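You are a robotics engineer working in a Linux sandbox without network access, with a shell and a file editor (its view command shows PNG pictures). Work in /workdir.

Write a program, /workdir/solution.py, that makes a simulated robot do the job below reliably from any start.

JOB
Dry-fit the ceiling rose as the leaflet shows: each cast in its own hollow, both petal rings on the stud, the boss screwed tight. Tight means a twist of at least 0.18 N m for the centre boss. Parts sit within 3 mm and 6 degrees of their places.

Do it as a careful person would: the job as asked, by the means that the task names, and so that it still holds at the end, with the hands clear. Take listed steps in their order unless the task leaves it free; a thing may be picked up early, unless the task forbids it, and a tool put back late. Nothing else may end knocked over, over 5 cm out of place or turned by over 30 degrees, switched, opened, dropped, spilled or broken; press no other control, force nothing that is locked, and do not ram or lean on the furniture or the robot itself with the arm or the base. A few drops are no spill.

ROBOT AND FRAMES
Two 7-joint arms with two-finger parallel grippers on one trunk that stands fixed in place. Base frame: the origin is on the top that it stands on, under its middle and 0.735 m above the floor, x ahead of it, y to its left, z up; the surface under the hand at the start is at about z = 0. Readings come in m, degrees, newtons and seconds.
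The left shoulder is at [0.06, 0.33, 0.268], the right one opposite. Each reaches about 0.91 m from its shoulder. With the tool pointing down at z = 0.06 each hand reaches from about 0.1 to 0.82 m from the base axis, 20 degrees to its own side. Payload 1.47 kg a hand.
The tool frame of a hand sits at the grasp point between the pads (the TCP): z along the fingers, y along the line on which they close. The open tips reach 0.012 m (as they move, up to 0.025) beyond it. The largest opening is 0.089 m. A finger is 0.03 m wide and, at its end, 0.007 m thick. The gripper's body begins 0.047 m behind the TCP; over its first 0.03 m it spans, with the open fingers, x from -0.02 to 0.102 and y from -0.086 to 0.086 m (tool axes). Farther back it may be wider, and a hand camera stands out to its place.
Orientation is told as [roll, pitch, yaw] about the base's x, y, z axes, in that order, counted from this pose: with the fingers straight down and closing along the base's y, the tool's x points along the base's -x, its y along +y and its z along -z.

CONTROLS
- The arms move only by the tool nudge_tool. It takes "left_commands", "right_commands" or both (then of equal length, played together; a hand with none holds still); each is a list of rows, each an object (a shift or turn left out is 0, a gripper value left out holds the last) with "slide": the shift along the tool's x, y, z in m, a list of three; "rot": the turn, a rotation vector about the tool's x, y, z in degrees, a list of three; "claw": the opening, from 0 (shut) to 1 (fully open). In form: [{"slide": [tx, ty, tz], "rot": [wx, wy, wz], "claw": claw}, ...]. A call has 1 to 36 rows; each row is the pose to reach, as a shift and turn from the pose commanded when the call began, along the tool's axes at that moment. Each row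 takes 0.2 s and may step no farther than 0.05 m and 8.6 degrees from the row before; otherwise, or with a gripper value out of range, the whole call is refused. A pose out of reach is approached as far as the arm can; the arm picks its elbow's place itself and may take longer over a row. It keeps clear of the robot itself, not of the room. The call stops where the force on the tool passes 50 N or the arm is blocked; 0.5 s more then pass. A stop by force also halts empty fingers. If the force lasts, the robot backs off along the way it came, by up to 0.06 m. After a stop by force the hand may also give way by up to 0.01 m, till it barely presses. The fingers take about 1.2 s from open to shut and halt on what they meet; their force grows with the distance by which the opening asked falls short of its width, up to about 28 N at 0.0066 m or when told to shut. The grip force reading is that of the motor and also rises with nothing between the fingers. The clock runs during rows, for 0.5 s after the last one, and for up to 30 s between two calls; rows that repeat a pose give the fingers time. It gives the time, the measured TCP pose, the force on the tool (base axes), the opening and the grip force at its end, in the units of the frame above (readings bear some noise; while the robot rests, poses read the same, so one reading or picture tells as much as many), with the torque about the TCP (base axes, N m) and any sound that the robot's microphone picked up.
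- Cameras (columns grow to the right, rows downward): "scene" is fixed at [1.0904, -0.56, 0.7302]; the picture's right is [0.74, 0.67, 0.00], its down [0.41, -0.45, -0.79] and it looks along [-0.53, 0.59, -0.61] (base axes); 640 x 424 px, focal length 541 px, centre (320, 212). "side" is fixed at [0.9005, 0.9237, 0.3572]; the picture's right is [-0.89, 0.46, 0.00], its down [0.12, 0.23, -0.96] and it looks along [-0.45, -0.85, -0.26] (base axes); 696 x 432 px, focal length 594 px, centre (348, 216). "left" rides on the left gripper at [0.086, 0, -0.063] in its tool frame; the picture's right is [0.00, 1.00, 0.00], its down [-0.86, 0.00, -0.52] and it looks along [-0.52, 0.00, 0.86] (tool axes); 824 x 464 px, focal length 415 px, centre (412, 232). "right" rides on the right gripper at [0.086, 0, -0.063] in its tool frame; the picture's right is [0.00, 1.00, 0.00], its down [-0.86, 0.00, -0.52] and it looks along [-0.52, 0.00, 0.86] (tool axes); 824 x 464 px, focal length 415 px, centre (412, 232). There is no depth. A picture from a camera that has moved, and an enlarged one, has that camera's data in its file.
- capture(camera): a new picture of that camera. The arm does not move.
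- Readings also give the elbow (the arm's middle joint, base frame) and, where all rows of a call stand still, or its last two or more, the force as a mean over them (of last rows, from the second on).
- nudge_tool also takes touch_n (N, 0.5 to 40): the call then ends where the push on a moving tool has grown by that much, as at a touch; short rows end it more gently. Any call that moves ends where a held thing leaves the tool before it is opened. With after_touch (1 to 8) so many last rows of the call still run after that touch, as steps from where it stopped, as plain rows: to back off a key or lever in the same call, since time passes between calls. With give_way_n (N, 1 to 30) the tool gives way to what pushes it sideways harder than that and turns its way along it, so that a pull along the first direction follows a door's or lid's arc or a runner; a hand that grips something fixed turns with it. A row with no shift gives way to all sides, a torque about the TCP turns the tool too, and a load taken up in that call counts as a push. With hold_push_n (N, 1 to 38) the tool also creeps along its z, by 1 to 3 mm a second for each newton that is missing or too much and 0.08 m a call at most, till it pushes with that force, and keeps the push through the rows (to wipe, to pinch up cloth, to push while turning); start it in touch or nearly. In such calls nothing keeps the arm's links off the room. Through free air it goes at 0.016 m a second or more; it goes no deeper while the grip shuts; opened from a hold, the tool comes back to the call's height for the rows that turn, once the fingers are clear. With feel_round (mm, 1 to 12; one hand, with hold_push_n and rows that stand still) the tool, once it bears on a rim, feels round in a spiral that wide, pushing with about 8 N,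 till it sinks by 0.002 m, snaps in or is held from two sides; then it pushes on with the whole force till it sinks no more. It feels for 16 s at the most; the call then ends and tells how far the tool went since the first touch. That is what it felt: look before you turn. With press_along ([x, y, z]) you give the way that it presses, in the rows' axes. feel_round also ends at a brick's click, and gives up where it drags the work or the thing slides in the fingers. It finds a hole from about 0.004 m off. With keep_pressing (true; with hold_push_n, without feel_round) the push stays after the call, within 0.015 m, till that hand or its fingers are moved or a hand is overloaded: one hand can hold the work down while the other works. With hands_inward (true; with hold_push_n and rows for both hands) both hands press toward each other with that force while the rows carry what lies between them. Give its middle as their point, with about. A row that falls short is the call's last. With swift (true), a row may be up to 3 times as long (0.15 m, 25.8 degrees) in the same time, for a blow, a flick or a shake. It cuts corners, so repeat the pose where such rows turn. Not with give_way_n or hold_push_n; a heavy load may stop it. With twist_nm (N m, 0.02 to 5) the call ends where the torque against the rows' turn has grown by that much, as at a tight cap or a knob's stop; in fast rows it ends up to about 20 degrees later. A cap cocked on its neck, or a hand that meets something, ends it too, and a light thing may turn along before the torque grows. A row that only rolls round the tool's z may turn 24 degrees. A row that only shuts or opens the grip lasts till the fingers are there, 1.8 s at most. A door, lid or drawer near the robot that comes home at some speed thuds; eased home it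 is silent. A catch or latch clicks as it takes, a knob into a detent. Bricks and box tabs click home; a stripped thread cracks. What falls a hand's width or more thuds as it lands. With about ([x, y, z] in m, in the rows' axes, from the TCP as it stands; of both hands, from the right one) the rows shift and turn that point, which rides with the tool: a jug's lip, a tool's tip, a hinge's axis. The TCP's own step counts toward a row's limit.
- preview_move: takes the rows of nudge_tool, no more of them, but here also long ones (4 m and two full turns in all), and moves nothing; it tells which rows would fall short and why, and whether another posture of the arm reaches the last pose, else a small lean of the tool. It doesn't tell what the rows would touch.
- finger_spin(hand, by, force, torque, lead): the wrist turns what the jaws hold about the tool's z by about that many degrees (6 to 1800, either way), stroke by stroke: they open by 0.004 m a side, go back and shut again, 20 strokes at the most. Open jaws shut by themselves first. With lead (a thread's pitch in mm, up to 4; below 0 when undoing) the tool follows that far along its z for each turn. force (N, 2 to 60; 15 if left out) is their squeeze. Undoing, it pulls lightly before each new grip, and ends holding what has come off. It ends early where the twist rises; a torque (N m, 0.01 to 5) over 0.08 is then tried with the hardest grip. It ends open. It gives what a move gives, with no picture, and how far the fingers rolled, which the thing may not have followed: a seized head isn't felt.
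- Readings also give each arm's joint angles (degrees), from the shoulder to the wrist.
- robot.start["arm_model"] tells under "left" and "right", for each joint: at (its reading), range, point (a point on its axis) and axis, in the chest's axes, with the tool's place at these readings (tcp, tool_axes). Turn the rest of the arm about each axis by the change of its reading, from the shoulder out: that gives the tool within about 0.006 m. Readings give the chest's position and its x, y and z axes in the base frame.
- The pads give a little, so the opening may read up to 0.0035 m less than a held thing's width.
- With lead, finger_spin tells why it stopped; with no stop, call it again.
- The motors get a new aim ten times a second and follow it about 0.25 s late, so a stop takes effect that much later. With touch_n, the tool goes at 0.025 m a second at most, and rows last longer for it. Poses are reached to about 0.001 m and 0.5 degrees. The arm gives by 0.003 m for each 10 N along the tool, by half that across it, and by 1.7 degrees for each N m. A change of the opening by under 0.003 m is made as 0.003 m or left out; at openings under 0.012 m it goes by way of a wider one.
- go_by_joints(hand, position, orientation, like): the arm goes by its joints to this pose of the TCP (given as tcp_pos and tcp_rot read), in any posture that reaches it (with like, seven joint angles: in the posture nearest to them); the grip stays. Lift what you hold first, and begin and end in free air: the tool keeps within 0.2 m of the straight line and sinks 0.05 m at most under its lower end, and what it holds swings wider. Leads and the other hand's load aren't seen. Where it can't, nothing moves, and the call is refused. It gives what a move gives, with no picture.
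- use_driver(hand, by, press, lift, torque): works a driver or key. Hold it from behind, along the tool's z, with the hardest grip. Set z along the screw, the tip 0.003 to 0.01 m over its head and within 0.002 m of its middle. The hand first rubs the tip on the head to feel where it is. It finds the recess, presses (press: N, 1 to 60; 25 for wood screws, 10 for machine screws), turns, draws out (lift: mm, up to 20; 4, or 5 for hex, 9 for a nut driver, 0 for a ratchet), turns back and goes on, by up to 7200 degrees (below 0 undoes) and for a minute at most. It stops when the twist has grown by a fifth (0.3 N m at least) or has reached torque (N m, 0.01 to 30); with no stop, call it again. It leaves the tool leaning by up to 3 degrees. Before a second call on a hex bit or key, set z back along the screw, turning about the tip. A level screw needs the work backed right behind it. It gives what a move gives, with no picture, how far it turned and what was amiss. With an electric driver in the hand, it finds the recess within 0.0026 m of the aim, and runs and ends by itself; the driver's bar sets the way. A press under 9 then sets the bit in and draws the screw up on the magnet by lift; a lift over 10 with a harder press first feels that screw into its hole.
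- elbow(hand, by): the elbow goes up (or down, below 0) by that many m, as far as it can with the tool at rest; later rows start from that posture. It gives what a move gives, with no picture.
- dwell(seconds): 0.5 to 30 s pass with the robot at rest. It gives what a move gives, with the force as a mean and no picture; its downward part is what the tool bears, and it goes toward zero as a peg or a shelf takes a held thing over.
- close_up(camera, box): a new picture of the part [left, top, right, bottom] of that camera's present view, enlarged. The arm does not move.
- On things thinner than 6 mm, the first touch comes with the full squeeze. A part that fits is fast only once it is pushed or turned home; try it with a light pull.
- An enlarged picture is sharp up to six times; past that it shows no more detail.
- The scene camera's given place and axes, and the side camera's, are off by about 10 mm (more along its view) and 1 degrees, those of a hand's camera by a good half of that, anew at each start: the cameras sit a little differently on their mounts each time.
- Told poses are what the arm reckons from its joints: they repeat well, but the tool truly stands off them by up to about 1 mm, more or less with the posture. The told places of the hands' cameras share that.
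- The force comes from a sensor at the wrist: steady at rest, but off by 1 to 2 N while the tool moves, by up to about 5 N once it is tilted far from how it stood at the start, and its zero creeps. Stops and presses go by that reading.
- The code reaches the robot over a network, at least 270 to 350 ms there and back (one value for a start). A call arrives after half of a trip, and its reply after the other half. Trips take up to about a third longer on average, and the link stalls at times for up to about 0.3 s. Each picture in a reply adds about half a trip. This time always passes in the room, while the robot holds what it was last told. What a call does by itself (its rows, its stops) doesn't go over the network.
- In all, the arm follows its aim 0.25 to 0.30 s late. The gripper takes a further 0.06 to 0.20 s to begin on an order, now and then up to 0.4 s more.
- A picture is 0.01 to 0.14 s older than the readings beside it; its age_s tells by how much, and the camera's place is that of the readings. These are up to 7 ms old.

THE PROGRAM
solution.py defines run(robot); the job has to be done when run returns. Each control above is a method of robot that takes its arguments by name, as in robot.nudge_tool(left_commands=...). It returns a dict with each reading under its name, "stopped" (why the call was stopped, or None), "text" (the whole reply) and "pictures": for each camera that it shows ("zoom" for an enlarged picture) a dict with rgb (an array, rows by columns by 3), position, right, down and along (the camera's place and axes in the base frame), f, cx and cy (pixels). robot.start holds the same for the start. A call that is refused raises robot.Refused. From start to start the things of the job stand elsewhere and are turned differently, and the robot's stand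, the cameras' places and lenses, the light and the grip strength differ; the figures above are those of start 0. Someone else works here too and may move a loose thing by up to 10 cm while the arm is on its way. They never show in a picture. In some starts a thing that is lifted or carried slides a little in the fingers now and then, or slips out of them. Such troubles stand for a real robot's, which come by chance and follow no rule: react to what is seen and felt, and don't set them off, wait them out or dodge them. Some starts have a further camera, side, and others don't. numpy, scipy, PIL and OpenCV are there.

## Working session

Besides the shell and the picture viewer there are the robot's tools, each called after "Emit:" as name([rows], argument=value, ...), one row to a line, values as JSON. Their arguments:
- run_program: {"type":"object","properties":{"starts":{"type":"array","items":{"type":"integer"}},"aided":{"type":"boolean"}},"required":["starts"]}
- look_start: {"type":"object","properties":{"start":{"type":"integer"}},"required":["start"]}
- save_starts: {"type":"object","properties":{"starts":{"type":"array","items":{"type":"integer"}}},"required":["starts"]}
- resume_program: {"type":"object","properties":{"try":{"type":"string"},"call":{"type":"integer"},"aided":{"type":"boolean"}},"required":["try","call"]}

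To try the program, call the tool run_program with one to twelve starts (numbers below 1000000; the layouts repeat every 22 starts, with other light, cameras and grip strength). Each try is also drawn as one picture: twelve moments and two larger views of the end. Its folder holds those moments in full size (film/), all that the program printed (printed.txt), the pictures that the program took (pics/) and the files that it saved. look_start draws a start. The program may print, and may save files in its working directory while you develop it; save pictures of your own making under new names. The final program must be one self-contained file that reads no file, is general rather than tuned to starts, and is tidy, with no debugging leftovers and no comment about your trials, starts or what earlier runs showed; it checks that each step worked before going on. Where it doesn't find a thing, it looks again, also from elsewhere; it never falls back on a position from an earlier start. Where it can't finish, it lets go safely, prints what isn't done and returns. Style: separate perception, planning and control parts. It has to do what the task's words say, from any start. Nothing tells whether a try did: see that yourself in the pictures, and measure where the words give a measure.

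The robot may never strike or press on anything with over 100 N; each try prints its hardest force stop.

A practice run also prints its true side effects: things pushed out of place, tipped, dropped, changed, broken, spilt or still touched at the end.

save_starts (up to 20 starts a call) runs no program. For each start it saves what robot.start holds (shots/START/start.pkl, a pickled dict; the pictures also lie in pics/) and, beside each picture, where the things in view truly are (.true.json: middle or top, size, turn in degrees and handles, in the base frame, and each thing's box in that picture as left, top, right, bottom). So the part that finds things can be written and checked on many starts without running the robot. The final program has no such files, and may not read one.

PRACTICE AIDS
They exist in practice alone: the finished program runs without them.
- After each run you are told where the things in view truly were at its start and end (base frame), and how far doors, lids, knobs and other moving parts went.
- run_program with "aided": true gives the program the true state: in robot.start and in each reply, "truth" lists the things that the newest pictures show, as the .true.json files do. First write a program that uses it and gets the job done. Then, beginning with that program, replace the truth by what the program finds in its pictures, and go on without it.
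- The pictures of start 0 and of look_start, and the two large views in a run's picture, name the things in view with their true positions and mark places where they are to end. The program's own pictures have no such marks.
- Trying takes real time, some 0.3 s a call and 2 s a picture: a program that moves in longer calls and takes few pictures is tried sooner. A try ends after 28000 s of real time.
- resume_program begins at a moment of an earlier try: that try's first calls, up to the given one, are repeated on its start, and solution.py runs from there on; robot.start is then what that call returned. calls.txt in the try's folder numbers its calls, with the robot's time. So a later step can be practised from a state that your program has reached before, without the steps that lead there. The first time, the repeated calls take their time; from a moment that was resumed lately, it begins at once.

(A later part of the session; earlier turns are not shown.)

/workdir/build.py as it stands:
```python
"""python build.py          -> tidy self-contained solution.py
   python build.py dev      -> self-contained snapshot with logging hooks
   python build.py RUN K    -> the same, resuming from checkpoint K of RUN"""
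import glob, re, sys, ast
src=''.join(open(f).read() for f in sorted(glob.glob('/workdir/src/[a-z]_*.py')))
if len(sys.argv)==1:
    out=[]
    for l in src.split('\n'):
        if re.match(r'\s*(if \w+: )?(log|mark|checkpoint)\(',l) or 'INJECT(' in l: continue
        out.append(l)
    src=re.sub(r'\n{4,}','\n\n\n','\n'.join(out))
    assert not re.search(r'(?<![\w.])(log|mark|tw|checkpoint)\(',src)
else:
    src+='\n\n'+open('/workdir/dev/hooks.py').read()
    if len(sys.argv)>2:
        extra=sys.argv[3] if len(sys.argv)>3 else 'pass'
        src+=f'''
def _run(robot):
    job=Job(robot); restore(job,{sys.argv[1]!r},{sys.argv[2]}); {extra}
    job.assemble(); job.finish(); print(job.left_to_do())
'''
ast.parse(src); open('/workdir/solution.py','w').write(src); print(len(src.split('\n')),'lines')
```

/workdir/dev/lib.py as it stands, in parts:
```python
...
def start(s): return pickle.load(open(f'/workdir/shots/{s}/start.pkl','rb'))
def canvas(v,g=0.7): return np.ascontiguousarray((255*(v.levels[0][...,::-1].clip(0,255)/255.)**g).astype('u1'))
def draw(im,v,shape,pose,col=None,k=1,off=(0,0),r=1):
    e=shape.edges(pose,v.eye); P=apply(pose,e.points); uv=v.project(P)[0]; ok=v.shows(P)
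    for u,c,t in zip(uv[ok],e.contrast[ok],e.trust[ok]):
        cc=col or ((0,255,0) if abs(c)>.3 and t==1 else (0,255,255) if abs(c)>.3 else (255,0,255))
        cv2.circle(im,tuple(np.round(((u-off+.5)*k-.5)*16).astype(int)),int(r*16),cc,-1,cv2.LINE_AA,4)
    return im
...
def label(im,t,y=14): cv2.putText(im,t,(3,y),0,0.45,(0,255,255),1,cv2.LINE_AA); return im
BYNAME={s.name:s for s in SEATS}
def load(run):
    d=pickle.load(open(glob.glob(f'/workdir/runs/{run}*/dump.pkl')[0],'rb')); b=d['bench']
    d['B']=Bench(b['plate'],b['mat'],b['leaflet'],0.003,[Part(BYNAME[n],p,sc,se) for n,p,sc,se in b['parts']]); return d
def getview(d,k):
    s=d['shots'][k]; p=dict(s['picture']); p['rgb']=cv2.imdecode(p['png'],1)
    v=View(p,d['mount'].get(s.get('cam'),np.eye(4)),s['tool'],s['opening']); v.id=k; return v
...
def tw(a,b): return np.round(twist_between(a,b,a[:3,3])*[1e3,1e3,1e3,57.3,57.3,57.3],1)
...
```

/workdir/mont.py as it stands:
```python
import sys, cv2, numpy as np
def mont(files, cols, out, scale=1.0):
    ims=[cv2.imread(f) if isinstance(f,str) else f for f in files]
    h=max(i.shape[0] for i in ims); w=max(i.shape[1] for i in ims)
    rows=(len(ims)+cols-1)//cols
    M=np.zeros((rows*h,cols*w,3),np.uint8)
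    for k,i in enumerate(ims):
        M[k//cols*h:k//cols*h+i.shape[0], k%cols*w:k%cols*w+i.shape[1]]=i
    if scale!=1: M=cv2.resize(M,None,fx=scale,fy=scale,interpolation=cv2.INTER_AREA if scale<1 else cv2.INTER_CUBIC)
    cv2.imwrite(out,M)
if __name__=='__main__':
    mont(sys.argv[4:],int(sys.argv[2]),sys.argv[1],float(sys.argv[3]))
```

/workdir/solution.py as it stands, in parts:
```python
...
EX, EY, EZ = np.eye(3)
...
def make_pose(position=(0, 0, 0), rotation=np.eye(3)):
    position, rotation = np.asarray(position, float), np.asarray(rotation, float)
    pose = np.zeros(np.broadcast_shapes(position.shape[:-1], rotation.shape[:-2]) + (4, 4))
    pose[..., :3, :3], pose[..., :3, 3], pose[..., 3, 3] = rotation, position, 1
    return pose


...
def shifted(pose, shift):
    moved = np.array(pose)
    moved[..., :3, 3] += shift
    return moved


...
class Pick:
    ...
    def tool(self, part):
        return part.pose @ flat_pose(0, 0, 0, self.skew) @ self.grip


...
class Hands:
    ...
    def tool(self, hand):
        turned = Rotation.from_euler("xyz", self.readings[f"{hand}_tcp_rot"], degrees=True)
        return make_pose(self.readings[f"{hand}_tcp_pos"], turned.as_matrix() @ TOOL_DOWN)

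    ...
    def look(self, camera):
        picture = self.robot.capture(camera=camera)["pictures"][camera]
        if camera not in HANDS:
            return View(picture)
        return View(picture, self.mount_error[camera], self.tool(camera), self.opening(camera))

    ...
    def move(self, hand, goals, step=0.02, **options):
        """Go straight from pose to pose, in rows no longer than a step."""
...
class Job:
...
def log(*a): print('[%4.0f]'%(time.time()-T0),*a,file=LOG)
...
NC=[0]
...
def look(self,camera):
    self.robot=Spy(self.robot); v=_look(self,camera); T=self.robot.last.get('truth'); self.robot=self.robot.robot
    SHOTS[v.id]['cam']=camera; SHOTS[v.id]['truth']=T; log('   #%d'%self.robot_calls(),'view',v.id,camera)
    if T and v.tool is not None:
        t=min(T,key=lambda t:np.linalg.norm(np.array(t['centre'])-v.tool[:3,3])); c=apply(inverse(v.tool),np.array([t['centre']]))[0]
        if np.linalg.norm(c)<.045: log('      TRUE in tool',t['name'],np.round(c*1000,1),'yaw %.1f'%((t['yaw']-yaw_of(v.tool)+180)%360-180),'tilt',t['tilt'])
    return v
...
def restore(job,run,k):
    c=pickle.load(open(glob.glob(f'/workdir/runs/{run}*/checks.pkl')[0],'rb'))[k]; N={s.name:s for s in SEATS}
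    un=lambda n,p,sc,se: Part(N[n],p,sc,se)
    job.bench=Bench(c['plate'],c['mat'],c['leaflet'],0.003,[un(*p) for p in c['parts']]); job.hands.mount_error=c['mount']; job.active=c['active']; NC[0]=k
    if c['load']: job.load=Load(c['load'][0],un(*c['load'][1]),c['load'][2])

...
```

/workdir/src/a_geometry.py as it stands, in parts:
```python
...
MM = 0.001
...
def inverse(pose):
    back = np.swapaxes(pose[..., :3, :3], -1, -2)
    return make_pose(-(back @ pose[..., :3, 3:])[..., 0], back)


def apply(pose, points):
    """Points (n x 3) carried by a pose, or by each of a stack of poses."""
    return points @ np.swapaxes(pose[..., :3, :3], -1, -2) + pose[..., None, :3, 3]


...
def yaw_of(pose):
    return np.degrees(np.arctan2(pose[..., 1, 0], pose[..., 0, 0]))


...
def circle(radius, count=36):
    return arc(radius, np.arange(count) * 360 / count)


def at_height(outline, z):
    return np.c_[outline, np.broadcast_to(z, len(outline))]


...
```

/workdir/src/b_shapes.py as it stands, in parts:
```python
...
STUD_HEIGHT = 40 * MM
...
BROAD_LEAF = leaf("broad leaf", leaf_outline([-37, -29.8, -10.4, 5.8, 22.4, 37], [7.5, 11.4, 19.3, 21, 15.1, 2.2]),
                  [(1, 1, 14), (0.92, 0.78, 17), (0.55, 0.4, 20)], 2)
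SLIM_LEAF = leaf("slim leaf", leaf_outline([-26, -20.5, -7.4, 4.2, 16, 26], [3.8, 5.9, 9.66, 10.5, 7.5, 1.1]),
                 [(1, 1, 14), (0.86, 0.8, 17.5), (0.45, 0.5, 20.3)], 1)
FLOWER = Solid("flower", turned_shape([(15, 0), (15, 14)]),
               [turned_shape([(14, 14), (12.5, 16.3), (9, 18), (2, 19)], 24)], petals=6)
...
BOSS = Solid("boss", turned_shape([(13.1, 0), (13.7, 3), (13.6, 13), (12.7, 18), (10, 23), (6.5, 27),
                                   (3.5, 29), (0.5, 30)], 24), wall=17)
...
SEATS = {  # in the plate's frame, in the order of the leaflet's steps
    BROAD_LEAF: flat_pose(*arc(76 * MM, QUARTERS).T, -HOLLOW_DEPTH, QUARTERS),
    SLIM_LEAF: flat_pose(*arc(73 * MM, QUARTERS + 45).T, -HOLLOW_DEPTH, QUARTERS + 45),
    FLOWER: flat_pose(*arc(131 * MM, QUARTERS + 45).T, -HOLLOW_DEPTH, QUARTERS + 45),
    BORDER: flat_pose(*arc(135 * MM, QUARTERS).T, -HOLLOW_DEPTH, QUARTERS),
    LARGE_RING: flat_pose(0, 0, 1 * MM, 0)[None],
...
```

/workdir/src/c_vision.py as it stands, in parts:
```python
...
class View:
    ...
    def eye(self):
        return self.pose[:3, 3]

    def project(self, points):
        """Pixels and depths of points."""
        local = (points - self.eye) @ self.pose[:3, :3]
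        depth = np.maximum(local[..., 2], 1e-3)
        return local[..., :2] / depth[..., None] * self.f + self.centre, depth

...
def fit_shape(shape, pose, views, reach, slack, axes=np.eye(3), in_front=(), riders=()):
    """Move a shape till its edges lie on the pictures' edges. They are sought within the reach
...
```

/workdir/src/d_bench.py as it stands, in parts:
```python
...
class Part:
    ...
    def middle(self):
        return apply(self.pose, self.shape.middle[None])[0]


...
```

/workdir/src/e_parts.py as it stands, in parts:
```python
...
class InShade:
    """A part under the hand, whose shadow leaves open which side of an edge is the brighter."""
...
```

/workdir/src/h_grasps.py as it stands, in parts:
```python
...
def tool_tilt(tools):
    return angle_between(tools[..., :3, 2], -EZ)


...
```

```bash
cd /workdir; for r in 023_start0 023_start7 023_start8; do echo == $r; grep -v '   #\|plate fit' runs/$r/log.txt | grep -B11 -A7 HITCH | cut -c1-150; done
```

```text
== 023_start0
[ 211] CHECK 160
[ 211] PLAN slim leaf [0.442  0.278  0.0189] tilt 87 sc 0.74 left tilts 5 60 seat None open 0.068
[ 214] SEEN [-0.0004  0.0005 -0.0004] tilt 90.1 sc 0.62
[ 215] PLAN slim leaf [0.4416 0.2785 0.0185] tilt 90 sc 0.62 left tilts 4 60 seat None open 0.068
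[ 218]       TRUE in tool slim leaf cast [-10.8   0.6  18.3] yaw -90.5 tilt 90
[ 218] BETWEEN [ 1.2  0.4 -0.1  0.3 -0.4 -0. ] sc 0.69 arrival [-0.0001  0.     -0.0004]
[ 230] CHECK 177
[ 230] PLAN slim leaf [0.5013 0.2375 0.0192] tilt 0 sc 0.79 left tilts 0 0 seat 2 open 0.037
[ 234] SEEN [0.0001 0.0006 0.    ] tilt 0.0 sc 0.79
[ 234] PLAN slim leaf [0.5015 0.2381 0.0192] tilt 0 sc 0.79 left tilts 0 0 seat 2 open 0.037
[ 236] BETWEEN [-0.8  0.  -0.   0.2  0.2  2.5] sc 0.35 arrival [ 0.0001 -0.0002  0.0004]
[ 237] HITCH the slim leaf was not between the fingers
[ 242] CHECK 188
[ 242] PLAN slim leaf [0.5853 0.2237 0.0192] tilt 0 sc 0.86 left tilts 0 0 seat 2 open 0.037
[ 245] SEEN [-0.0001  0.0002  0.    ] tilt 0.0 sc 0.78
[ 245] PLAN slim leaf [0.5852 0.2239 0.0192] tilt 0 sc 0.78 left tilts 0 0 seat 2 open 0.037
[ 248]       TRUE in tool slim leaf cast [12.2 -1.5 22.7] yaw -179.2 tilt 0
[ 248] BETWEEN [ 0.2  0.1 -0.2  0.1 -0.6 -0.4] sc 0.85 arrival [-0.0004 -0.0003  0.0004]
[ 253]       TRUE in tool slim leaf cast [12.4 -0.9 21.7] yaw -179.0 tilt 0
--
[ 325] PLAN flower [ 0.688  -0.1784  0.0159] tilt 31 sc 0.69 right tilts 4 30 seat 0 open 0.046
[ 327] SEEN [0.002  0.0001 0.0023] tilt 30.5 sc 0.91
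[ 328] PLAN flower [ 0.69   -0.1784  0.0181] tilt 31 sc 0.91 right tilts 3 30 seat 0 open 0.046
[ 330]       TRUE in tool flower cast [-14.4  -1.4  26.5] yaw 163.4 tilt 34
[ 330] BETWEEN [ 0.7  0.   0.1  0.1 -1.   1.6] sc 0.58 arrival [-0.      0.0001 -0.0001]
[ 335]       TRUE in tool flower cast [-13.2   0.1  27.2] yaw 165.3 tilt 2
[ 335] HOVER plate [ 1.6  1.7 -0.3  0.   0.   0.2] held [ 1.9  0.2  0.   0.3 -0.1  2.8] 0.60
[ 339] DOWN short 5.6 lateral [0.7437 0.0559]
[ 343] FELT short 5.5 lateral [ 0.5437 -0.0441]
[ 348] FELT short 5.4 lateral [0.4437 0.0559]
[ 353] FELT short 5.4 lateral [ 0.3437 -0.0441]
[ 353] HITCH the flower would not go home
[ 367] CHECK 271
[ 367] PLAN flower [0.5494 0.235  0.0185] tilt 0 sc 0.67 left tilts 0 0 seat 0 open 0.046
[ 372] SEEN [-0.      0.0003  0.    ] tilt 0.0 sc 0.79
[ 372] PLAN flower [0.5493 0.2353 0.0185] tilt 0 sc 0.79 left tilts 0 0 seat 0 open 0.046
[ 375]       TRUE in tool flower cast [-0.3  0.3 21.8] yaw -74.5 tilt 0
[ 375] BETWEEN [ 0.4 -0.2 -0.1 -0.  -0.6  0. ] sc 0.87 arrival [-0.0001  0.0003 -0.0002]
[ 380]       TRUE in tool flower cast [-0.6 -0.  22.7] yaw -74.8 tilt 0
== 023_start7
[ 115] BETWEEN [ 0.1  0.1 -0.3  0.  -0.3 -0.1] sc 0.83 arrival [-0.0003  0.0003 -0.0002]
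[ 122]       TRUE in tool broad leaf cast [13.4 -0.6 21. ] yaw -179.1 tilt 6
[ 122] HOVER plate [ 0.5 -0.4 -0.1 -0.1 -0.1 -0.1] held [ 0.6 -0.5 -0.   0.1 -0.8 -0. ] 0.63
[ 125] DOWN short 4.1 lateral [-0.164  -0.1999]
[ 129] FELT short 0.7 lateral [-0.164  -0.2999]
[ 132] HOME broad leaf [-0.1 -0.6  0.4 -0.2  0.   0.4] sc 0.74 misfit 0.8
[ 132] CHECK 87
[ 132] PLAN broad leaf [0.5995 0.2406 0.019 ] tilt 0 sc 0.65 left tilts 0 0 seat 0 open 0.058
[ 135] SEEN [-0.0004 -0.0007  0.    ] tilt 0.0 sc 0.70
[ 135] PLAN broad leaf [0.599  0.2399 0.019 ] tilt 0 sc 0.70 left tilts 0 0 seat 0 open 0.058
[ 137] BETWEEN [ 0.   0.4 -0.   0.3 -0.   0.5] sc 0.29 arrival [-0.0006  0.0003 -0.0005]
[ 138] HITCH the broad leaf was not between the fingers
[ 142] CHECK 98
[ 142] PLAN broad leaf [0.5852 0.1809 0.019 ] tilt 0 sc 0.74 left tilts 0 0 seat 0 open 0.058
[ 145] SEEN [ 0.0001 -0.0002  0.    ] tilt 0.0 sc 0.66
[ 145] PLAN broad leaf [0.5853 0.1808 0.019 ] tilt 0 sc 0.66 left tilts 0 0 seat 0 open 0.058
[ 147]       TRUE in tool broad leaf cast [ 2.9  0.3 20.4] yaw -179.5 tilt 0
[ 147] BETWEEN [ 0.1  0.1 -0.4  0.2 -0.7 -0.6] sc 0.81 arrival [-0.0001  0.0005 -0.0006]
[ 153]       TRUE in tool broad leaf cast [ 2.8  0.3 20.6] yaw -179.1 tilt 0
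--
[ 339] PLAN beaded border [ 0.3627 -0.3957  0.019 ] tilt 0 sc 0.70 right tilts 0 0 seat 1 open 0.035
[ 341] SEEN [ 0.0001 -0.0001  0.    ] tilt 0.0 sc 0.87
[ 341] PLAN beaded border [ 0.3629 -0.3958  0.019 ] tilt 0 sc 0.87 right tilts 0 0 seat 1 open 0.035
[ 344]       TRUE in tool beaded border cast [-33.7 -14.3  21.7] yaw -106.4 tilt 0
[ 344] BETWEEN [ 0.3 -0.8  0.1  0.2 -0.4  0.1] sc 0.92 arrival [-0.0006  0.0001 -0.0006]
[ 351]       TRUE in tool beaded border cast [-27.6 -13.8  26.4] yaw -103.6 tilt 6
[ 351] HOVER plate [ 0.3 -0.3  0.6 -0.1 -0.2 -0.1] held [-0.1  0.   0.   0.2  0.7  0.8] 0.52
[ 355] DOWN short 5.5 lateral [-0.2449  0.1892]
[ 361] FELT short 5.5 lateral [ 0.0551 -0.0108]
[ 368] FELT short 5.5 lateral [-0.5449 -0.1108]
[ 374] FELT short 5.5 lateral [-0.4449  0.2892]
[ 374] HITCH the beaded border would not go home
[ 387] CHECK 285
[ 387] PLAN beaded border [0.5401 0.1705 0.019 ] tilt 0 sc 0.79 left tilts 0 0 seat 1 open 0.035
[ 391] SEEN [ 0.0011 -0.0009  0.    ] tilt 0.0 sc 0.88
[ 392] PLAN beaded border [0.5413 0.1696 0.019 ] tilt 0 sc 0.88 left tilts 0 0 seat 1 open 0.035
[ 394]       TRUE in tool beaded border cast [-33.9  13.6  23. ] yaw 105.4 tilt 0
[ 394] BETWEEN [-0.1  0.3 -0.1  0.3 -0.1 -0.2] sc 0.79 arrival [ 0.     -0.0006  0.0005]
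[ 399]       TRUE in tool beaded border cast [-35.1  13.6  22.8] yaw 105.5 tilt 0
--
[ 473] HOME small petal ring [ 0.5  0.1  0.  -0.  -0.   0. ] sc 0.78 misfit 0.5
[ 473] CHECK 343
[ 474] PLAN boss [0.4982 0.3757 0.024 ] tilt 0 sc 0.76 left tilts 0 0 seat 0 open 0.043
[ 477] SEEN [ 0.0001 -0.0005  0.    ] tilt 0.0 sc 0.71
[ 478] PLAN boss [0.4983 0.3752 0.024 ] tilt 0 sc 0.71 left tilts 0 0 seat 0 open 0.043
[ 480] BETWEEN [ 0.1  0.2 -0.   0.1 -0.1 -0.2] sc 0.68 arrival [ 0.0003 -0.      0.0004]
[ 485] HOVER plate [-0.4 -0.7 -0.1  0.1  0.1 -0.3] held [-1.   0.7 -0.   0.1 -0.   0.1] 0.71
[ 487] DOWN short 7.0 lateral [-0.0547 -0.7966]
[ 493] FELT short 7.1 lateral [ 0.8453 -0.4966]
[ 500] FELT short 7.1 lateral [ 1.2453 -0.8966]
[ 506] FELT short 7.1 lateral [ 1.3453 -0.6966]
[ 506] HITCH the boss would not go home
[ 521] CHECK 369
[ 523] PLAN boss [0.4997 0.1359 0.024 ] tilt 0 sc 0.67 left tilts 0 0 seat 0 open 0.043
[ 525] SEEN [-0.0002  0.0005  0.    ] tilt 0.0 sc 0.76
[ 526] PLAN boss [0.4995 0.1364 0.024 ] tilt 0 sc 0.76 left tilts 0 0 seat 0 open 0.043
[ 528] BETWEEN [-0.  -0.4 -0.1  0.2  0.  -0.3] sc 0.67 arrival [0.0005 0.0004 0.0003]
[ 533] HOVER plate [0.3 0.  0.1 0.1 0.1 0. ] held [-0.4  0.4  0.  -0.  -0.2  0.3] 0.75
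[ 536] DOWN short 6.3 lateral [0.2608 0.1722]
== 023_start8
[ 459] HOME small petal ring [-0.6 -0.7  0.   0.  -0.1 -0.2] sc 0.76 misfit 0.9
[ 459] CHECK 332
[ 459] PLAN boss [0.4182 0.3805 0.024 ] tilt 0 sc 0.79 left tilts 0 0 seat 0 open 0.043
[ 462] SEEN [-0.0002  0.0009  0.    ] tilt 0.0 sc 0.70
[ 463] PLAN boss [0.418  0.3814 0.024 ] tilt 0 sc 0.70 left tilts 0 0 seat 0 open 0.043
[ 465] BETWEEN [ 0.   0.7  0.  -0.4 -0.1  0.4] sc 0.69 arrival [-0.0003  0.0004  0.0003]
[ 471] HOVER plate [ 0.1 -0.1  0.1 -0.1  0.1  0. ] held [-0.4 -0.1 -0.  -0.1 -0.1 -0.3] 0.77
[ 474] DOWN short 7.0 lateral [-0.0953 -0.0595]
[ 479] FELT short 7.1 lateral [ 0.8047 -0.1595]
[ 484] FELT short 7.1 lateral [ 0.8047 -0.1595]
[ 491] FELT short 7.1 lateral [0.9047 0.0405]
[ 491] HITCH the boss would not go home
[ 507] CHECK 357
[ 508] PLAN boss [ 0.4534 -0.2073  0.024 ] tilt 0 sc 0.72 left tilts 0 0 seat 0 open 0.043
[ 510] SEEN [0.0001 0.0002 0.    ] tilt 0.0 sc 0.76
[ 511] PLAN boss [ 0.4535 -0.2072  0.024 ] tilt 0 sc 0.76 left tilts 0 0 seat 0 open 0.043
[ 514] BETWEEN [-0.5  0.3 -0.  -0.3 -0.2  1.2] sc 0.72 arrival [-0.0003 -0.      0.0002]
[ 518] HOVER plate [ 0.1 -0.2 -0.6 -0.1  0.3 -0.2] held [ 0.   0.8  0.  -0.1 -0.2  0.1] 0.73
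[ 522] DOWN short 0.4 lateral [-0.6249 -0.0948]
```

```bash
cd /workdir; grep -A22 'CHECK 332' runs/023_start8/log.txt | sed 's/{.*}//' | cut -c1-170 | tail -14; cat > dev/t22.py <<'E'
exec(open('/workdir/dev/lib.py').read())
ims=[]
for run in ('023_start0','023_start2','023_start7','023_start8'):
    d=load(run)
    for vid,name,pose,plate in d['marks']:
        if name=='boss' and plate is not None and d['shots'][vid]['opening']<0.03:
            v=getview(d,vid); c=v.project(apply(pose,BOSS.middle[None]))[0][0]; k=2.2; off=c-(75,135)
            M=np.array([[k,0,(-off[0]+.5)*k-.5],[0,k,(-off[1]+.5)*k-.5]]); im=cv2.warpAffine(canvas(v,.55),M,(330,440),flags=cv2.INTER_CUBIC)
            draw(im,v,BOSS,pose,k=k,off=off,r=.7)
            for u in v.project(apply(plate,np.vstack([at_height(circle(3*MM,12),STUD_HEIGHT),at_height(circle(3*MM,12),.029)])))[0]: cv2.circle(im,tuple(np.round(((u-off+.5)*k-.5)*16).astype(int)),12,(0,0,255),-1,cv2.LINE_AA,4)
            ims.append(label(im,f'{run} {vid}'))
mont(ims,3,'view/a.png')
E
python dev/t22.py
```

```text
[ 465] BETWEEN [ 0.   0.7  0.  -0.4 -0.1  0.4] sc 0.69 arrival [-0.0003  0.0004  0.0003]
[ 466]    #338 nudge l 2.4s [7, 3, -15, 151, 2, 26, -84] [0.4177, 0.3818, 0.0387] op 0.0276 19.4 F [0.3, 1.2, 0.9]  
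[ 468]    #339 nudge l 1.3s [7, -4, -15, 150, -2, 34, -82] [0.4176, 0.3809, 0.0742] op 0.0276 20.1 F [0.1, 0.9, 0.2]  
[ 470]    #340 go_by l 2.8s [38, 21, 1, 107, 0, 51, -7] [0.4916, -0.0102, 0.123] op 0.0276 20.0 F [0.3, 1.6, -0.1] dq [-1. -0.  1.] err [ 0.  -0.1 -0.3] 
[ 470]    #341 view 99 left
[ 471] plate fit 0.61 84
[ 471] HOVER plate [ 0.1 -0.1  0.1 -0.1  0.1  0. ] held [-0.4 -0.1 -0.  -0.1 -0.1 -0.3] 0.77
[ 472]    #342 nudge l 2.0s [37, 24, 1, 108, 0, 48, -7] [0.4915, -0.0097, 0.0997] op 0.0276 19.7 F [-0.1, 1.4, 0.3]  
[ 474]    #343 nudge l 2.5s [37, 24, 1, 108, 0, 48, -7] [0.4915, -0.0101, 0.0958] op 0.0276 20.6 F [0.1, 1.1, 0.7]  stopped in row 8 (left hand): the force on the tool ch
[ 474] DOWN short 7.0 lateral [-0.0953 -0.0595]
[ 479]    #344 nudge l 4.1s [37, 24, 1, 108, 0, 48, -7] [0.4924, -0.0102, 0.0959] op 0.0276 20.0 F [-0.9, 2.1, 4.0]  
[ 479] FELT short 7.1 lateral [ 0.8047 -0.1595]
[ 484]    #345 nudge l 4.0s [37, 24, 1, 108, 0, 48, -7] [0.4924, -0.0102, 0.0959] op 0.0276 19.6 F [0.3, 0.6, 4.2]  
[ 484] FELT short 7.1 lateral [ 0.8047 -0.1595]
```

View /workdir/view/a.png

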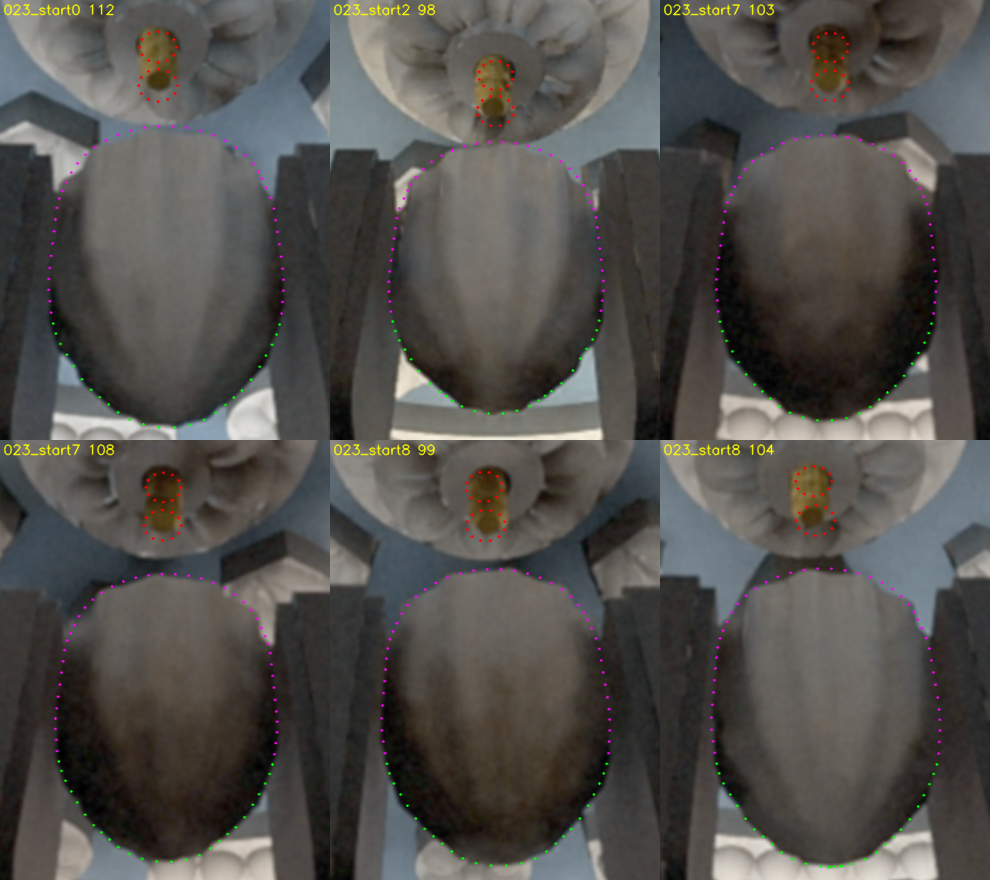

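```bash
cd /workdir; python build.py dev; cat >> solution.py <<'E'

def _run(robot):
    job=Job(robot); restore(job,'023_start8',332); NC[0]=341
    H=job.hands; h='left'; start=H.tool(h); c=np.array([0.4916,-0.0100,0.0888])
    goal=make_pose(c,start[:3,:3])
    for x,y in [(0,0)]+[tuple(p) for r,n in ((.6,6),(1.2,10),(1.8,12)) for p in circle(r,n)]:
        g=shifted(goal,np.r_[x,y,0]*MM)
        H.move(h,[shifted(g,9.5*MM*EZ)]); p0=H.tool(h)[:3,3]; H.move(h,[shifted(g,3.5*MM*EZ)],MM,touch_n=3)
        log('OFF %.1f %.1f'%(x,y),np.round((p0-c)*1000,1),np.round((H.tool(h)[:3,3]-c)*1000,1),H.readings[h+'_force'])
        H.move(h,[shifted(g,9.5*MM*EZ)])
    H.look(h)
E
```

```text
2158 lines
```

Emit:
resume_program(try="023_start8", call=341)

```text
start 8: the program ran to its end; ended at 778 s after 88 calls; force stops 0; side effects: rose boss is still touched; picture: runs/024_start8/film.png
truly, at the start (base frame, m): broad leaf cast middle [0.6, 0.215, 0.019], turned -177.0 degrees; slim leaf cast middle [0.6, 0.352, 0.019], turned 177.0 degrees; flower cast middle [0.557, -0.21, 0.019], turned -110.0 degrees; beaded border cast middle [0.628, -0.403, 0.019], turned 162.0 degrees; broad leaf cast middle [0.6, 0.29, 0.019], turned 176.0 degrees; slim leaf cast middle [0.3, 0.332, 0.01], turned 76.0 degrees; flower cast middle [0.477, -0.433, 0.019], turned -125.0 degrees; beaded border cast middle [0.331, -0.363, 0.019], turned -14.0 degrees; broad leaf cast middle [0.49, 0.215, 0.019], turned 178.0 degrees; slim leaf cast middle [0.5, 0.352, 0.019], turned -176.0 degrees; flower cast middle [0.535, -0.267, 0.019], turned -67.0 degrees; beaded border cast middle [0.479, -0.285, 0.019], turned -179.0 degrees; broad leaf cast middle [0.49, 0.29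, 0.019], turned -175.0 degrees; slim leaf cast middle [0.35, 0.449, 0.017], turned 99.0 degrees; flower cast middle [0.543, -0.351, 0.019], turned -40.0 degrees; beaded border cast middle [0.411, -0.285, 0.019], turned 178.0 degrees
truly, at the end (base frame, m): broad leaf cast middle [0.567, -0.01, 0.031], turned 0.0 degrees; slim leaf cast middle [0.439, 0.041, 0.031], turned 134.0 degrees; flower cast middle [0.583, 0.082, 0.031], turned -76.0 degrees; beaded border cast middle [0.49, 0.115, 0.031], turned 90.0 degrees; broad leaf cast middle [0.414, -0.011, 0.031], turned 180.0 degrees; slim leaf cast middle [0.542, -0.062, 0.031], turned -47.0 degrees; flower cast middle [0.398, -0.103, 0.031], turned -134.0 degrees; beaded border cast middle [0.615, -0.009, 0.031], turned 0.0 degrees; broad leaf cast middle [0.491, -0.087, 0.031], turned -90.0 degrees; slim leaf cast middle [0.543, 0.041, 0.031], turned 45.0 degrees; flower cast middle [0.397, 0.083, 0.031], turned -45.0 degrees; beaded border cast middle [0.491, -0.135, 0.031], turned -90.0 degrees; broad leaf cast middle [0.491, 0.066, 0.031], turned 90.0 degrees; slim leaf cast middle [0.439, -0.061, 0.031], turned -135.0 degrees; flower cast middle [0.583, -0.102, 0.031], turned -47.0 degrees; beaded border cast middle [0.365, -0.011, 0.031], turned -180.0 degrees
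```

```bash
cd /workdir; grep OFF runs/024_start8/log.txt 
```

```text
[ 306] OFF 0.0 0.0 [0.5 0.6 9.7] [0.5 0.6 6.9] [0.2, 1.1, 0.7]
[ 308] OFF 0.6 0.0 [0.2 0.8 9.1] [0.5 0.9 6.7] [0.6, 1.2, 0.6]
[ 311] OFF 0.3 0.5 [0.2 0.9 9.9] [0.3 0.7 7.1] [0.6, 1.0, 0.7]
[ 315] OFF -0.3 0.5 [0.4 1.  8.9] [0.3 1.1 7. ] [0.1, 1.0, 0.7]
[ 318] OFF -0.6 0.0 [-0.9  0.7  8.7] [-0.8  0.6  6.5] [-0.3, 1.2, 0.9]
[ 320] OFF -0.3 -0.5 [-0.3 -0.2  9. ] [ 0.1 -0.3  6.9] [0.1, 1.2, 0.9]
[ 323] OFF 0.3 -0.5 [ 0.  -0.1  8.8] [ 0.2 -0.2  7. ] [0.1, 1.5, 0.5]
[ 326] OFF 1.2 0.0 [1.  0.6 9.5] [1.3 0.3 6.8] [0.4, 1.1, 0.5]
[ 329] OFF 1.0 0.7 [0.7 1.2 9.6] [0.9 1.1 7. ] [0.3, 1.3, 0.8]
[ 332] OFF 0.4 1.1 [0.2 1.8 9.9] [0.4 1.6 6.9] [0.4, 1.2, 0.5]
[ 335] OFF -0.4 1.1 [0.3 1.8 9.6] [-0.1  1.4  6.9] [0.2, 1.5, 0.3]
[ 338] OFF -1.0 0.7 [-0.3  1.4  9.1] [-1.1  0.9  6. ] [-0.2, 1.2, 0.7]
[ 342] OFF -1.2 0.0 [-1.   1.2  9.6] [-1.6  0.5  5.4] [0.0, 1.1, 0.4]
[ 345] OFF -1.0 -0.7 [-0.7 -0.4  9.8] [-0.7 -0.4  6.9] [0.8, 1.1, 0.5]
[ 349] OFF -0.4 -1.1 [-0.3 -0.9  9.7] [-0.2 -0.9  7. ] [0.4, 1.5, 0.3]
[ 352] OFF 0.4 -1.1 [ 0.6 -0.3  9.7] [ 0.5 -0.5  6.8] [0.2, 1.1, 0.8]
[ 356] OFF 1.0 -0.7 [1.1 0.1 9.6] [ 1.3 -0.2  7. ] [0.5, 1.3, 0.7]
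[ 359] OFF 1.8 0.0 [2.  0.9 9.4] [2.2 0.5 7. ] [0.2, 1.5, 0.6]
[ 363] OFF 1.6 0.9 [1.4 1.1 9.6] [1.8 1.  7. ] [0.0, 1.4, 0.8]
[ 366] OFF 0.9 1.6 [0.9 2.1 8.9] [0.9 1.5 7. ] [0.3, 1.6, 0.4]
[ 369] OFF 0.0 1.8 [0.4 2.4 9.5] [0.9 2.3 6.8] [0.1, 1.6, 0.5]
[ 372] OFF -0.9 1.6 [-0.6  1.6  9.8] [-0.5  1.6  7.1] [0.5, 1.4, 0.5]
[ 375] OFF -1.6 0.9 [-1.6  1.2  9.8] [-1.9  1.5  3.5] [0.4, 1.0, 0.3]
[ 378] OFF -1.8 0.0 [-1.4  0.6  9.3] [-1.8  0.2  3.1] [0.3, 1.3, 0.2]
[ 381] OFF -1.6 -0.9 [-1.3 -0.6  8.7] [-1.3 -0.2  6.3] [-0.1, 2.0, 0.7]
[ 384] OFF -0.9 -1.6 [-0.9 -1.3  9.1] [-0.5 -1.6  6.8] [-0.1, 1.4, 0.6]
[ 387] OFF -0.0 -1.8 [ 0.1 -0.5  9.6] [ 0.4 -1.   6.8] [0.0, 1.3, 0.4]
[ 390] OFF 0.9 -1.6 [ 1.6 -1.2  9.8] [ 1.3 -0.5  6.8] [0.4, 1.2, 0.9]
[ 393] OFF 1.6 -0.9 [ 1.1 -0.8  9.6] [2.  0.  6.8] [0.1, 1.2, 0.8]
```

```bash
cd /workdir; cat > dev/t23.py <<'E'
exec(open('/workdir/dev/lib.py').read())
for run in ('023_start0','023_start2','023_start7','023_start8'):
    d=load(run)
    for vid,name,pose,plate in d['marks']:
        if name in('boss',) and plate is not None and d['shots'][vid]['opening']<0.03:
            v=getview(d,vid); T=d['shots'][vid]['truth']; C=np.array([t['centre'] for t in T])
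            full=np.array([t['centre'] for t in [s for s in d['shots'][vid:] if s.get('truth')][0]['truth']])
            free=fit_shape(InShade(BOSS),pose,[v],2*MM,(3,3,3,.7,.7,3),v.tool[:3,:3]); free2=fit_shape(InShade(BOSS),pose,[v],2*MM,(3,3,.15,8,8,3),v.tool[:3,:3])
            print(run,vid,'tool',v.tool[:3,3],'yaw %.0f'%yaw_of(v.tool),'held',(inverse(v.tool)@pose)[:3,3]*1e3,'free',(inverse(v.tool)@free.pose)[:3,3]*1e3,'%.2f'%free.score,'tilt',tw(inverse(v.tool)@pose,inverse(v.tool)@free2.pose),'%.2f'%free2.score,'plate',plate[:3,3])
    print({h:tw(np.eye(4),m) for h,m in d['mount'].items()})
E
python dev/t23.py; grep -h 'TRUE in tool\|HOVER' runs/023_start8/log.txt | grep -B1 HOVER | grep -v '^--' | cut -c1-140 | head -40
```

```text
023_start0 112 tool [0.4904 0.0392 0.1233] yaw 120 held [ 0.3349 -0.29   29.7088] free [-0.1182 -0.2253 29.9865] 0.71 tilt [-0.9  0.3 -0.  -1.5 -3.3 -0. ] 0.76 plate [0.4895 0.0386 0.0259]
{'left': array([-1.5,  1.9,  7.2, -0.7, -0.2, -0.1]), 'right': array([ 2.5,  3.2, -3.3,  0.3, -0.6, -0.1])}
023_start2 98 tool [ 0.4908 -0.0594  0.1233] yaw 105 held [-0.3265  0.6497 29.6257] free [-0.6318  0.6465 29.9265] 0.75 tilt [-0.2 -0.1 -0.   0.7 -1.  -0.3] 0.75 plate [ 0.4914 -0.0603  0.0263]
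{'left': array([ 1. ,  4.7, -2.2, -0.2,  0.3, -0.1]), 'right': array([-4.9,  6.2, -6.1,  0.1,  0.5,  0.1])}
023_start7 103 tool [ 0.4896 -0.0597  0.1225] yaw -14 held [-1.0289  0.6513 29.5659] free [-0.3079  0.8231 28.9806] 0.74 tilt [ 0.2  0.1 -0.   0.2  0.4 -0.2] 0.72 plate [ 0.4895 -0.0603  0.0259]
023_start7 108 tool [ 0.4898 -0.0611  0.1239] yaw -30 held [-0.5887  0.3825 29.8083] free [-0.8593  0.4332 29.9789] 0.76 tilt [-0.8  0.2 -0.  -0.6 -3.1  0. ] 0.79 plate [ 0.4898 -0.0602  0.0261]
{'left': array([ 0.6, -1.4,  1.1,  0.3, -0.1, -0.5]), 'right': array([-3.7,  4.9, -4.9,  0. , -0.1, -0.3])}
023_start8 99 tool [ 0.4916 -0.0102  0.123 ] yaw -45 held [ 0.1237 -0.0817 29.6944] free [ 0.2271 -0.0946 29.6092] 0.76 tilt [-0.2  0.  -0.  -0.2 -0.8 -0.4] 0.76 plate [ 0.4917 -0.0102  0.0261]
023_start8 104 tool [ 0.4913 -0.0099  0.1233] yaw 90 held [ 0.1083  0.8236 29.7319] free [-0.4413  0.8892 30.1587] 0.75 tilt [-0.7  0.1 -0.  -0.1 -2.9  0.4] 0.76 plate [ 0.4918 -0.0103  0.0254]
{'left': array([-4.6, -1.6,  4.7, -0. ,  0.2, -0.2]), 'right': array([-1.3,  1.4,  6.1,  0.4,  0.1,  0.1])}
[  94]       TRUE in tool broad leaf cast [-0.1  0.  20.5] yaw -179.8 tilt 0
[  94] HOVER plate [-0.5  0.6  0.   0.1 -0.1  0. ] held [-1.3 -0.4 -0.1 -0.  -0.  -0.4] 0.76
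[ 109]       TRUE in tool broad leaf cast [ 0.5 -1.2 20.8] yaw -179.7 tilt 0
[ 109] HOVER plate [ 0.6 -1.1 -0.  -0.1  0.1  0. ] held [ 0.4 -0.6 -0.   0.1 -0.1 -0. ] 0.78
[ 127]       TRUE in tool broad leaf cast [ 1.6 -1.4 20.1] yaw -179.8 tilt 0
[ 127] HOVER plate [ 0.9  0.4 -0.2 -0.2 -0.1 -0. ] held [ 0.4  0.3 -0.1 -0.2 -0.3  0.2] 0.73
[ 148]       TRUE in tool broad leaf cast [ 2.1  0.5 20.7] yaw -179.7 tilt 0
[ 148] HOVER plate [-0.6  0.9  0.  -0.  -0.1 -0. ] held [-0.6  0.6 -0.1  0.   0.2 -0.4] 0.71
[ 168]       TRUE in tool slim leaf cast [11.1 -0.5 21.6] yaw -178.6 tilt 0
[ 168] HOVER plate [-0.4 -1.   0.1 -0.  -0.   0. ] held [-0.4 -0.8 -0.1  0.1 -0.2 -1.3] 0.78
[ 182]       TRUE in tool slim leaf cast [10.9  0.9 22.1] yaw -179.7 tilt 0
[ 182] HOVER plate [ 0.   1.2  0.1 -0.1 -0.1 -0.2] held [-1.3  0.6 -0.1 -0.  -0.1 -0.7] 0.76
[ 205]       TRUE in tool slim leaf cast [-1.8  0.8 23.5] yaw -0.6 tilt 1
[ 206] HOVER plate [ 0.3 -0.8  0.3  0.  -0.1  0.2] held [-0.1  0.5 -0.   0.4 -0.2  0.1] 0.75
[ 243]       TRUE in tool slim leaf cast [-11.6  -0.7  21.6] yaw 0.3 tilt 0
[ 244] HOVER plate [-0.1  0.1  0.3  0.   0.  -0. ] held [ 0.2 -0.1 -0.   0.1  0.1 -1.5] 0.65
[ 262]       TRUE in tool flower cast [ 0.1 -0.6 22.1] yaw -31.9 tilt 0
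[ 262] HOVER plate [-0.6 -0.  -0.1  0.   0.   0.4] held [ 0.6 -0.5  0.   0.  -0.   0.1] 0.80
[ 279]       TRUE in tool flower cast [ 0.4 -0.7 22.4] yaw -29.3 tilt 0
[ 280] HOVER plate [ 0.   0.4  0.1  0.  -0.   0. ] held [ 0.  -0.7 -0.  -0.1 -0.1  0.1] 0.82
[ 301]       TRUE in tool flower cast [ 1.4 -0.6 21.9] yaw 30.0 tilt 0
[ 301] HOVER plate [ 0.6 -0.3  0.2 -0.   0.   0. ] held [ 1.4 -1.  -0.   0.1  0.1 -0. ] 0.76
[ 320]       TRUE in tool flower cast [ 0.2  0.1 22.4] yaw -91.0 tilt 0
[ 320] HOVER plate [-0.1  0.1 -0.1 -0.   0.  -0. ] held [ 0.8 -0.2  0.  -0.  -0.   0.1] 0.81
[ 339] HOVER plate [-0.2  0.6 -0.2 -0.  -0.  -0.3] held [ 1.7  0.   0.1 -0.2  0.2  0.8] 0.91
[ 361]       TRUE in tool beaded border cast [-36.1  13.5  22.9] yaw 106.3 tilt 0
[ 361] HOVER plate [-0.  -0.9  0.4  0.   0.   0.2] held [-1.  -0.   0.1 -0.3 -0.3 -0.3] 0.87
[ 381]       TRUE in tool beaded border cast [-35.2  14.2  22.4] yaw 105.9 tilt 0
[ 381] HOVER plate [ 0.8  0.2  0.1  0.  -0.   0.3] held [-0.2 -0.8 -0.  -0.  -0.6 -0.7] 0.86
[ 401]       TRUE in tool beaded border cast [ 34.8 -14.6  21.8] yaw -74.2 tilt 0
[ 401] HOVER plate [-1.   0.   0.3  0.   0.   0.1] held [ 0.1  0.1 -0.  -0.2  0.3  0.3] 0.87
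[ 422] HOVER plate [ 0.7  0.4  0.5 -0.   0.1 -0.2] held [-1.6 -1.2 -0.   0.2  0.2  0.2] 0.86
[ 447] HOVER plate [ 0.3 -0.6  0.6  0.1  0.1 -0.3] held [-1.9  0.5  0.  -0.3 -0.1 -0.1] 0.80
[ 471] HOVER plate [ 0.1 -0.1  0.1 -0.1  0.1  0. ] held [-0.4 -0.1 -0.  -0.1 -0.1 -0.3] 0.77
[ 518] HOVER plate [ 0.1 -0.2 -0.6 -0.1  0.3 -0.2] held [ 0.   0.8  0.  -0.1 -0.2  0.1] 0.73
```

```bash
cd /workdir; cat > dev/t24.py <<'E'
exec(open('/workdir/dev/lib.py').read())
for run in sys.argv[1:]:
    d=load(run); rows={}
    for vid,name,pose,plate in d['marks']:
        s=d['shots'][vid]; T=s.get('truth')
        if plate is None or not T or pose[2,3]<0.04 or len(SEATS[BYNAME[name]])==1: continue
        p=Part(BYNAME[name],pose); t=min(T,key=lambda t:np.linalg.norm(p.middle-t['centre'])); e=(p.middle-t['centre'])
        if np.linalg.norm(e)>.02 or name=='beaded border': continue
        # plate error from seated casts
        S=[np.array(t['centre']) for t in T if abs(t['centre'][2]-.031)<.0015]; E=[]
        for c in S:
            cand=np.vstack([apply(plate@SEATS[sh],sh.middle[None])[:,0] for sh in (BROAD_LEAF,SLIM_LEAF,FLOWER)]); k=np.linalg.norm(cand-c,axis=1).argmin()
            if np.linalg.norm(cand[k]-c)<.004: E.append(cand[k]-c)
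        if len(E)<2: continue
        pe=np.mean(E,0); R=s['tool'][:3,:3]
        print(run,vid,s['cam'],name,'tilt %.0f'%tool_tilt(s['tool']),'held err',np.round(e@R*1e3,1),'plate err',np.round(pe@R*1e3,1),'rel',np.round((e-pe)@R*1e3,1)[:2],len(E))
E
python dev/t24.py 023_start0 023_start2 023_start7 023_start8
```

```text
023_start0 31 left broad leaf tilt 0 held err [-0.6  0.2  0.6] plate err [-0.7  0.1  0.5] rel [0.1 0.1] 2
023_start0 35 left broad leaf tilt 0 held err [ 0.6 -0.1  0. ] plate err [-0.3 -0.1  0.3] rel [ 0.9 -0. ] 3
023_start0 39 left slim leaf tilt 0 held err [0.9 0.1 0.8] plate err [0.2 0.6 0.2] rel [ 0.7 -0.5] 4
023_start0 43 left slim leaf tilt 0 held err [ 0.7 -0.8 -0.1] plate err [ 0.3 -0.7  0.5] rel [ 0.5 -0.2] 5
023_start0 47 left slim leaf tilt 0 held err [ 1.3  1.  -0.2] plate err [ 0.5  0.6 -0.2] rel [0.8 0.4] 6
023_start0 63 left slim leaf tilt 0 held err [-0.3  1.2  0.8] plate err [-0.7  0.6  0.3] rel [0.5 0.6] 7
023_start0 67 right flower tilt 0 held err [ 1.6  0.3 -0.5] plate err [ 1.2 -0.4  0.4] rel [0.4 0.7] 8
023_start0 71 right flower tilt 0 held err [0.7 0.5 0.6] plate err [0.5 0.4 0.8] rel [0.2 0. ] 9
023_start0 75 right flower tilt 0 held err [1.2 1.1 0.6] plate err [0.  2.4 0.7] rel [ 1.1 -1.3] 10
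023_start0 79 right flower tilt 30 held err [ 3.7  0.4 -2.9] plate err [-0.1  0.   0.4] rel [3.8 0.4] 11
023_start0 84 left flower tilt 0 held err [ 1.2 -0.4  0. ] plate err [ 0.6 -0.7  0.3] rel [0.6 0.3] 11
023_start2 30 left broad leaf tilt 0 held err [ 0.2  0.6 -0. ] plate err [ 0.1  1.1 -0.3] rel [ 0.1 -0.5] 2
023_start2 34 left broad leaf tilt 0 held err [-0.2  0.6  1. ] plate err [-1.   0.5  0.2] rel [0.8 0.1] 3
023_start2 38 left slim leaf tilt 0 held err [-0.2  0.8  0.1] plate err [-0.7  0.7 -0.1] rel [0.5 0.1] 4
023_start2 42 left slim leaf tilt 0 held err [1.3 0.1 0.3] plate err [ 0.6  0.1 -0.3] rel [ 0.7 -0. ] 5
023_start2 46 left slim leaf tilt 0 held err [ 0.4  1.6 -0. ] plate err [-0.   0.9 -0.1] rel [0.4 0.7] 6
023_start2 50 left slim leaf tilt 0 held err [ 0.3 -0.9 -0.3] plate err [-0.2 -0.4 -0.6] rel [ 0.5 -0.5] 7
023_start2 54 left flower tilt 0 held err [-0.1 -0.8 -0.2] plate err [-0.  -0.8 -0.5] rel [-0.1  0. ] 8
023_start2 58 right flower tilt 0 held err [-0.1 -0.4 -0.1] plate err [-0.2 -0.4 -0.5] rel [0.1 0. ] 9
023_start2 62 right flower tilt 0 held err [ 0.9  0.5 -0.4] plate err [ 0.   0.6 -0.1] rel [ 0.9 -0.1] 10
023_start2 66 right flower tilt 0 held err [-0.8  0.1 -0. ] plate err [-0.6  0.4  0.1] rel [-0.2 -0.3] 11
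023_start7 30 left broad leaf tilt 0 held err [0.5 0.1 0.1] plate err [-0.7 -0.4  0.2] rel [1.2 0.4] 2
023_start7 38 left broad leaf tilt 0 held err [ 0.6 -0.5  0.7] plate err [0.3 0.1 0. ] rel [ 0.3 -0.6] 3
023_start7 42 left slim leaf tilt 0 held err [ 0.   0.6 -0.2] plate err [-0.8  0.5  0.1] rel [0.9 0.1] 4
023_start7 46 left slim leaf tilt 0 held err [-0.6 -0.4  0.3] plate err [-0.6 -0.2 -0.1] rel [ 0.  -0.2] 5
023_start7 50 left slim leaf tilt 0 held err [-0.2 -0.1 -0.5] plate err [-0.7 -0.2 -0.2] rel [0.5 0.1] 6
023_start7 54 left slim leaf tilt 0 held err [-0.5  1.2  0.5] plate err [-0.6  0.6 -0.2] rel [0.1 0.6] 7
023_start7 58 left flower tilt 0 held err [0.2 0.4 0.7] plate err [ 0.1  0.9 -0. ] rel [ 0.1 -0.5] 8
023_start7 62 right flower tilt 0 held err [ 1.4 -0.3 -0.5] plate err [ 0.4 -1.   0.2] rel [1.  0.7] 9
023_start7 66 right flower tilt 0 held err [ 0.2 -0.6 -0.6] plate err [-0.  -0.3 -0.2] rel [ 0.2 -0.2] 10
023_start7 70 left flower tilt 20 held err [ 0.1  1.  -1. ] plate err [-1.   1.3  0.2] rel [ 1.1 -0.2] 11
023_start8 31 left broad leaf tilt 0 held err [0.8 1.6 1. ] plate err [0.5 1.5 0.4] rel [0.3 0.1] 2
023_start8 35 left broad leaf tilt 0 held err [-0.9  0.2  0.6] plate err [-0.5  1.5  0. ] rel [-0.4 -1.3] 3
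023_start8 39 left slim leaf tilt 0 held err [ 0.1 -0.3  0.7] plate err [-0.1 -0.2 -0.1] rel [ 0.2 -0.1] 4
023_start8 43 left slim leaf tilt 0 held err [-0.4 -0.3  0.5] plate err [-1.2  1.  -0.1] rel [ 0.8 -1.2] 5
023_start8 47 left slim leaf tilt 0 held err [ 0.3 -0.2 -0.9] plate err [-0.5  0.1 -0.4] rel [ 0.8 -0.3] 6
023_start8 55 left slim leaf tilt 0 held err [-0.2  0.7  1.1] plate err [-0.2 -0.5 -0.4] rel [-0.   1.2] 7
023_start8 59 right flower tilt 0 held err [0.8 0.1 0.4] plate err [-0.5 -0.4 -0. ] rel [1.2 0.4] 8
023_start8 63 right flower tilt 0 held err [-0.2 -0.  -0. ] plate err [-0.6  0.3 -0.1] rel [ 0.4 -0.3] 9
023_start8 67 right flower tilt 0 held err [ 0.1 -0.4  0.4] plate err [-0.2 -0.5 -0.1] rel [0.3 0.2] 10
023_start8 71 right flower tilt 0 held err [ 0.4 -0.2  0.6] plate err [ 0.5 -0.2  0.2] rel [-0.1 -0. ] 11
```

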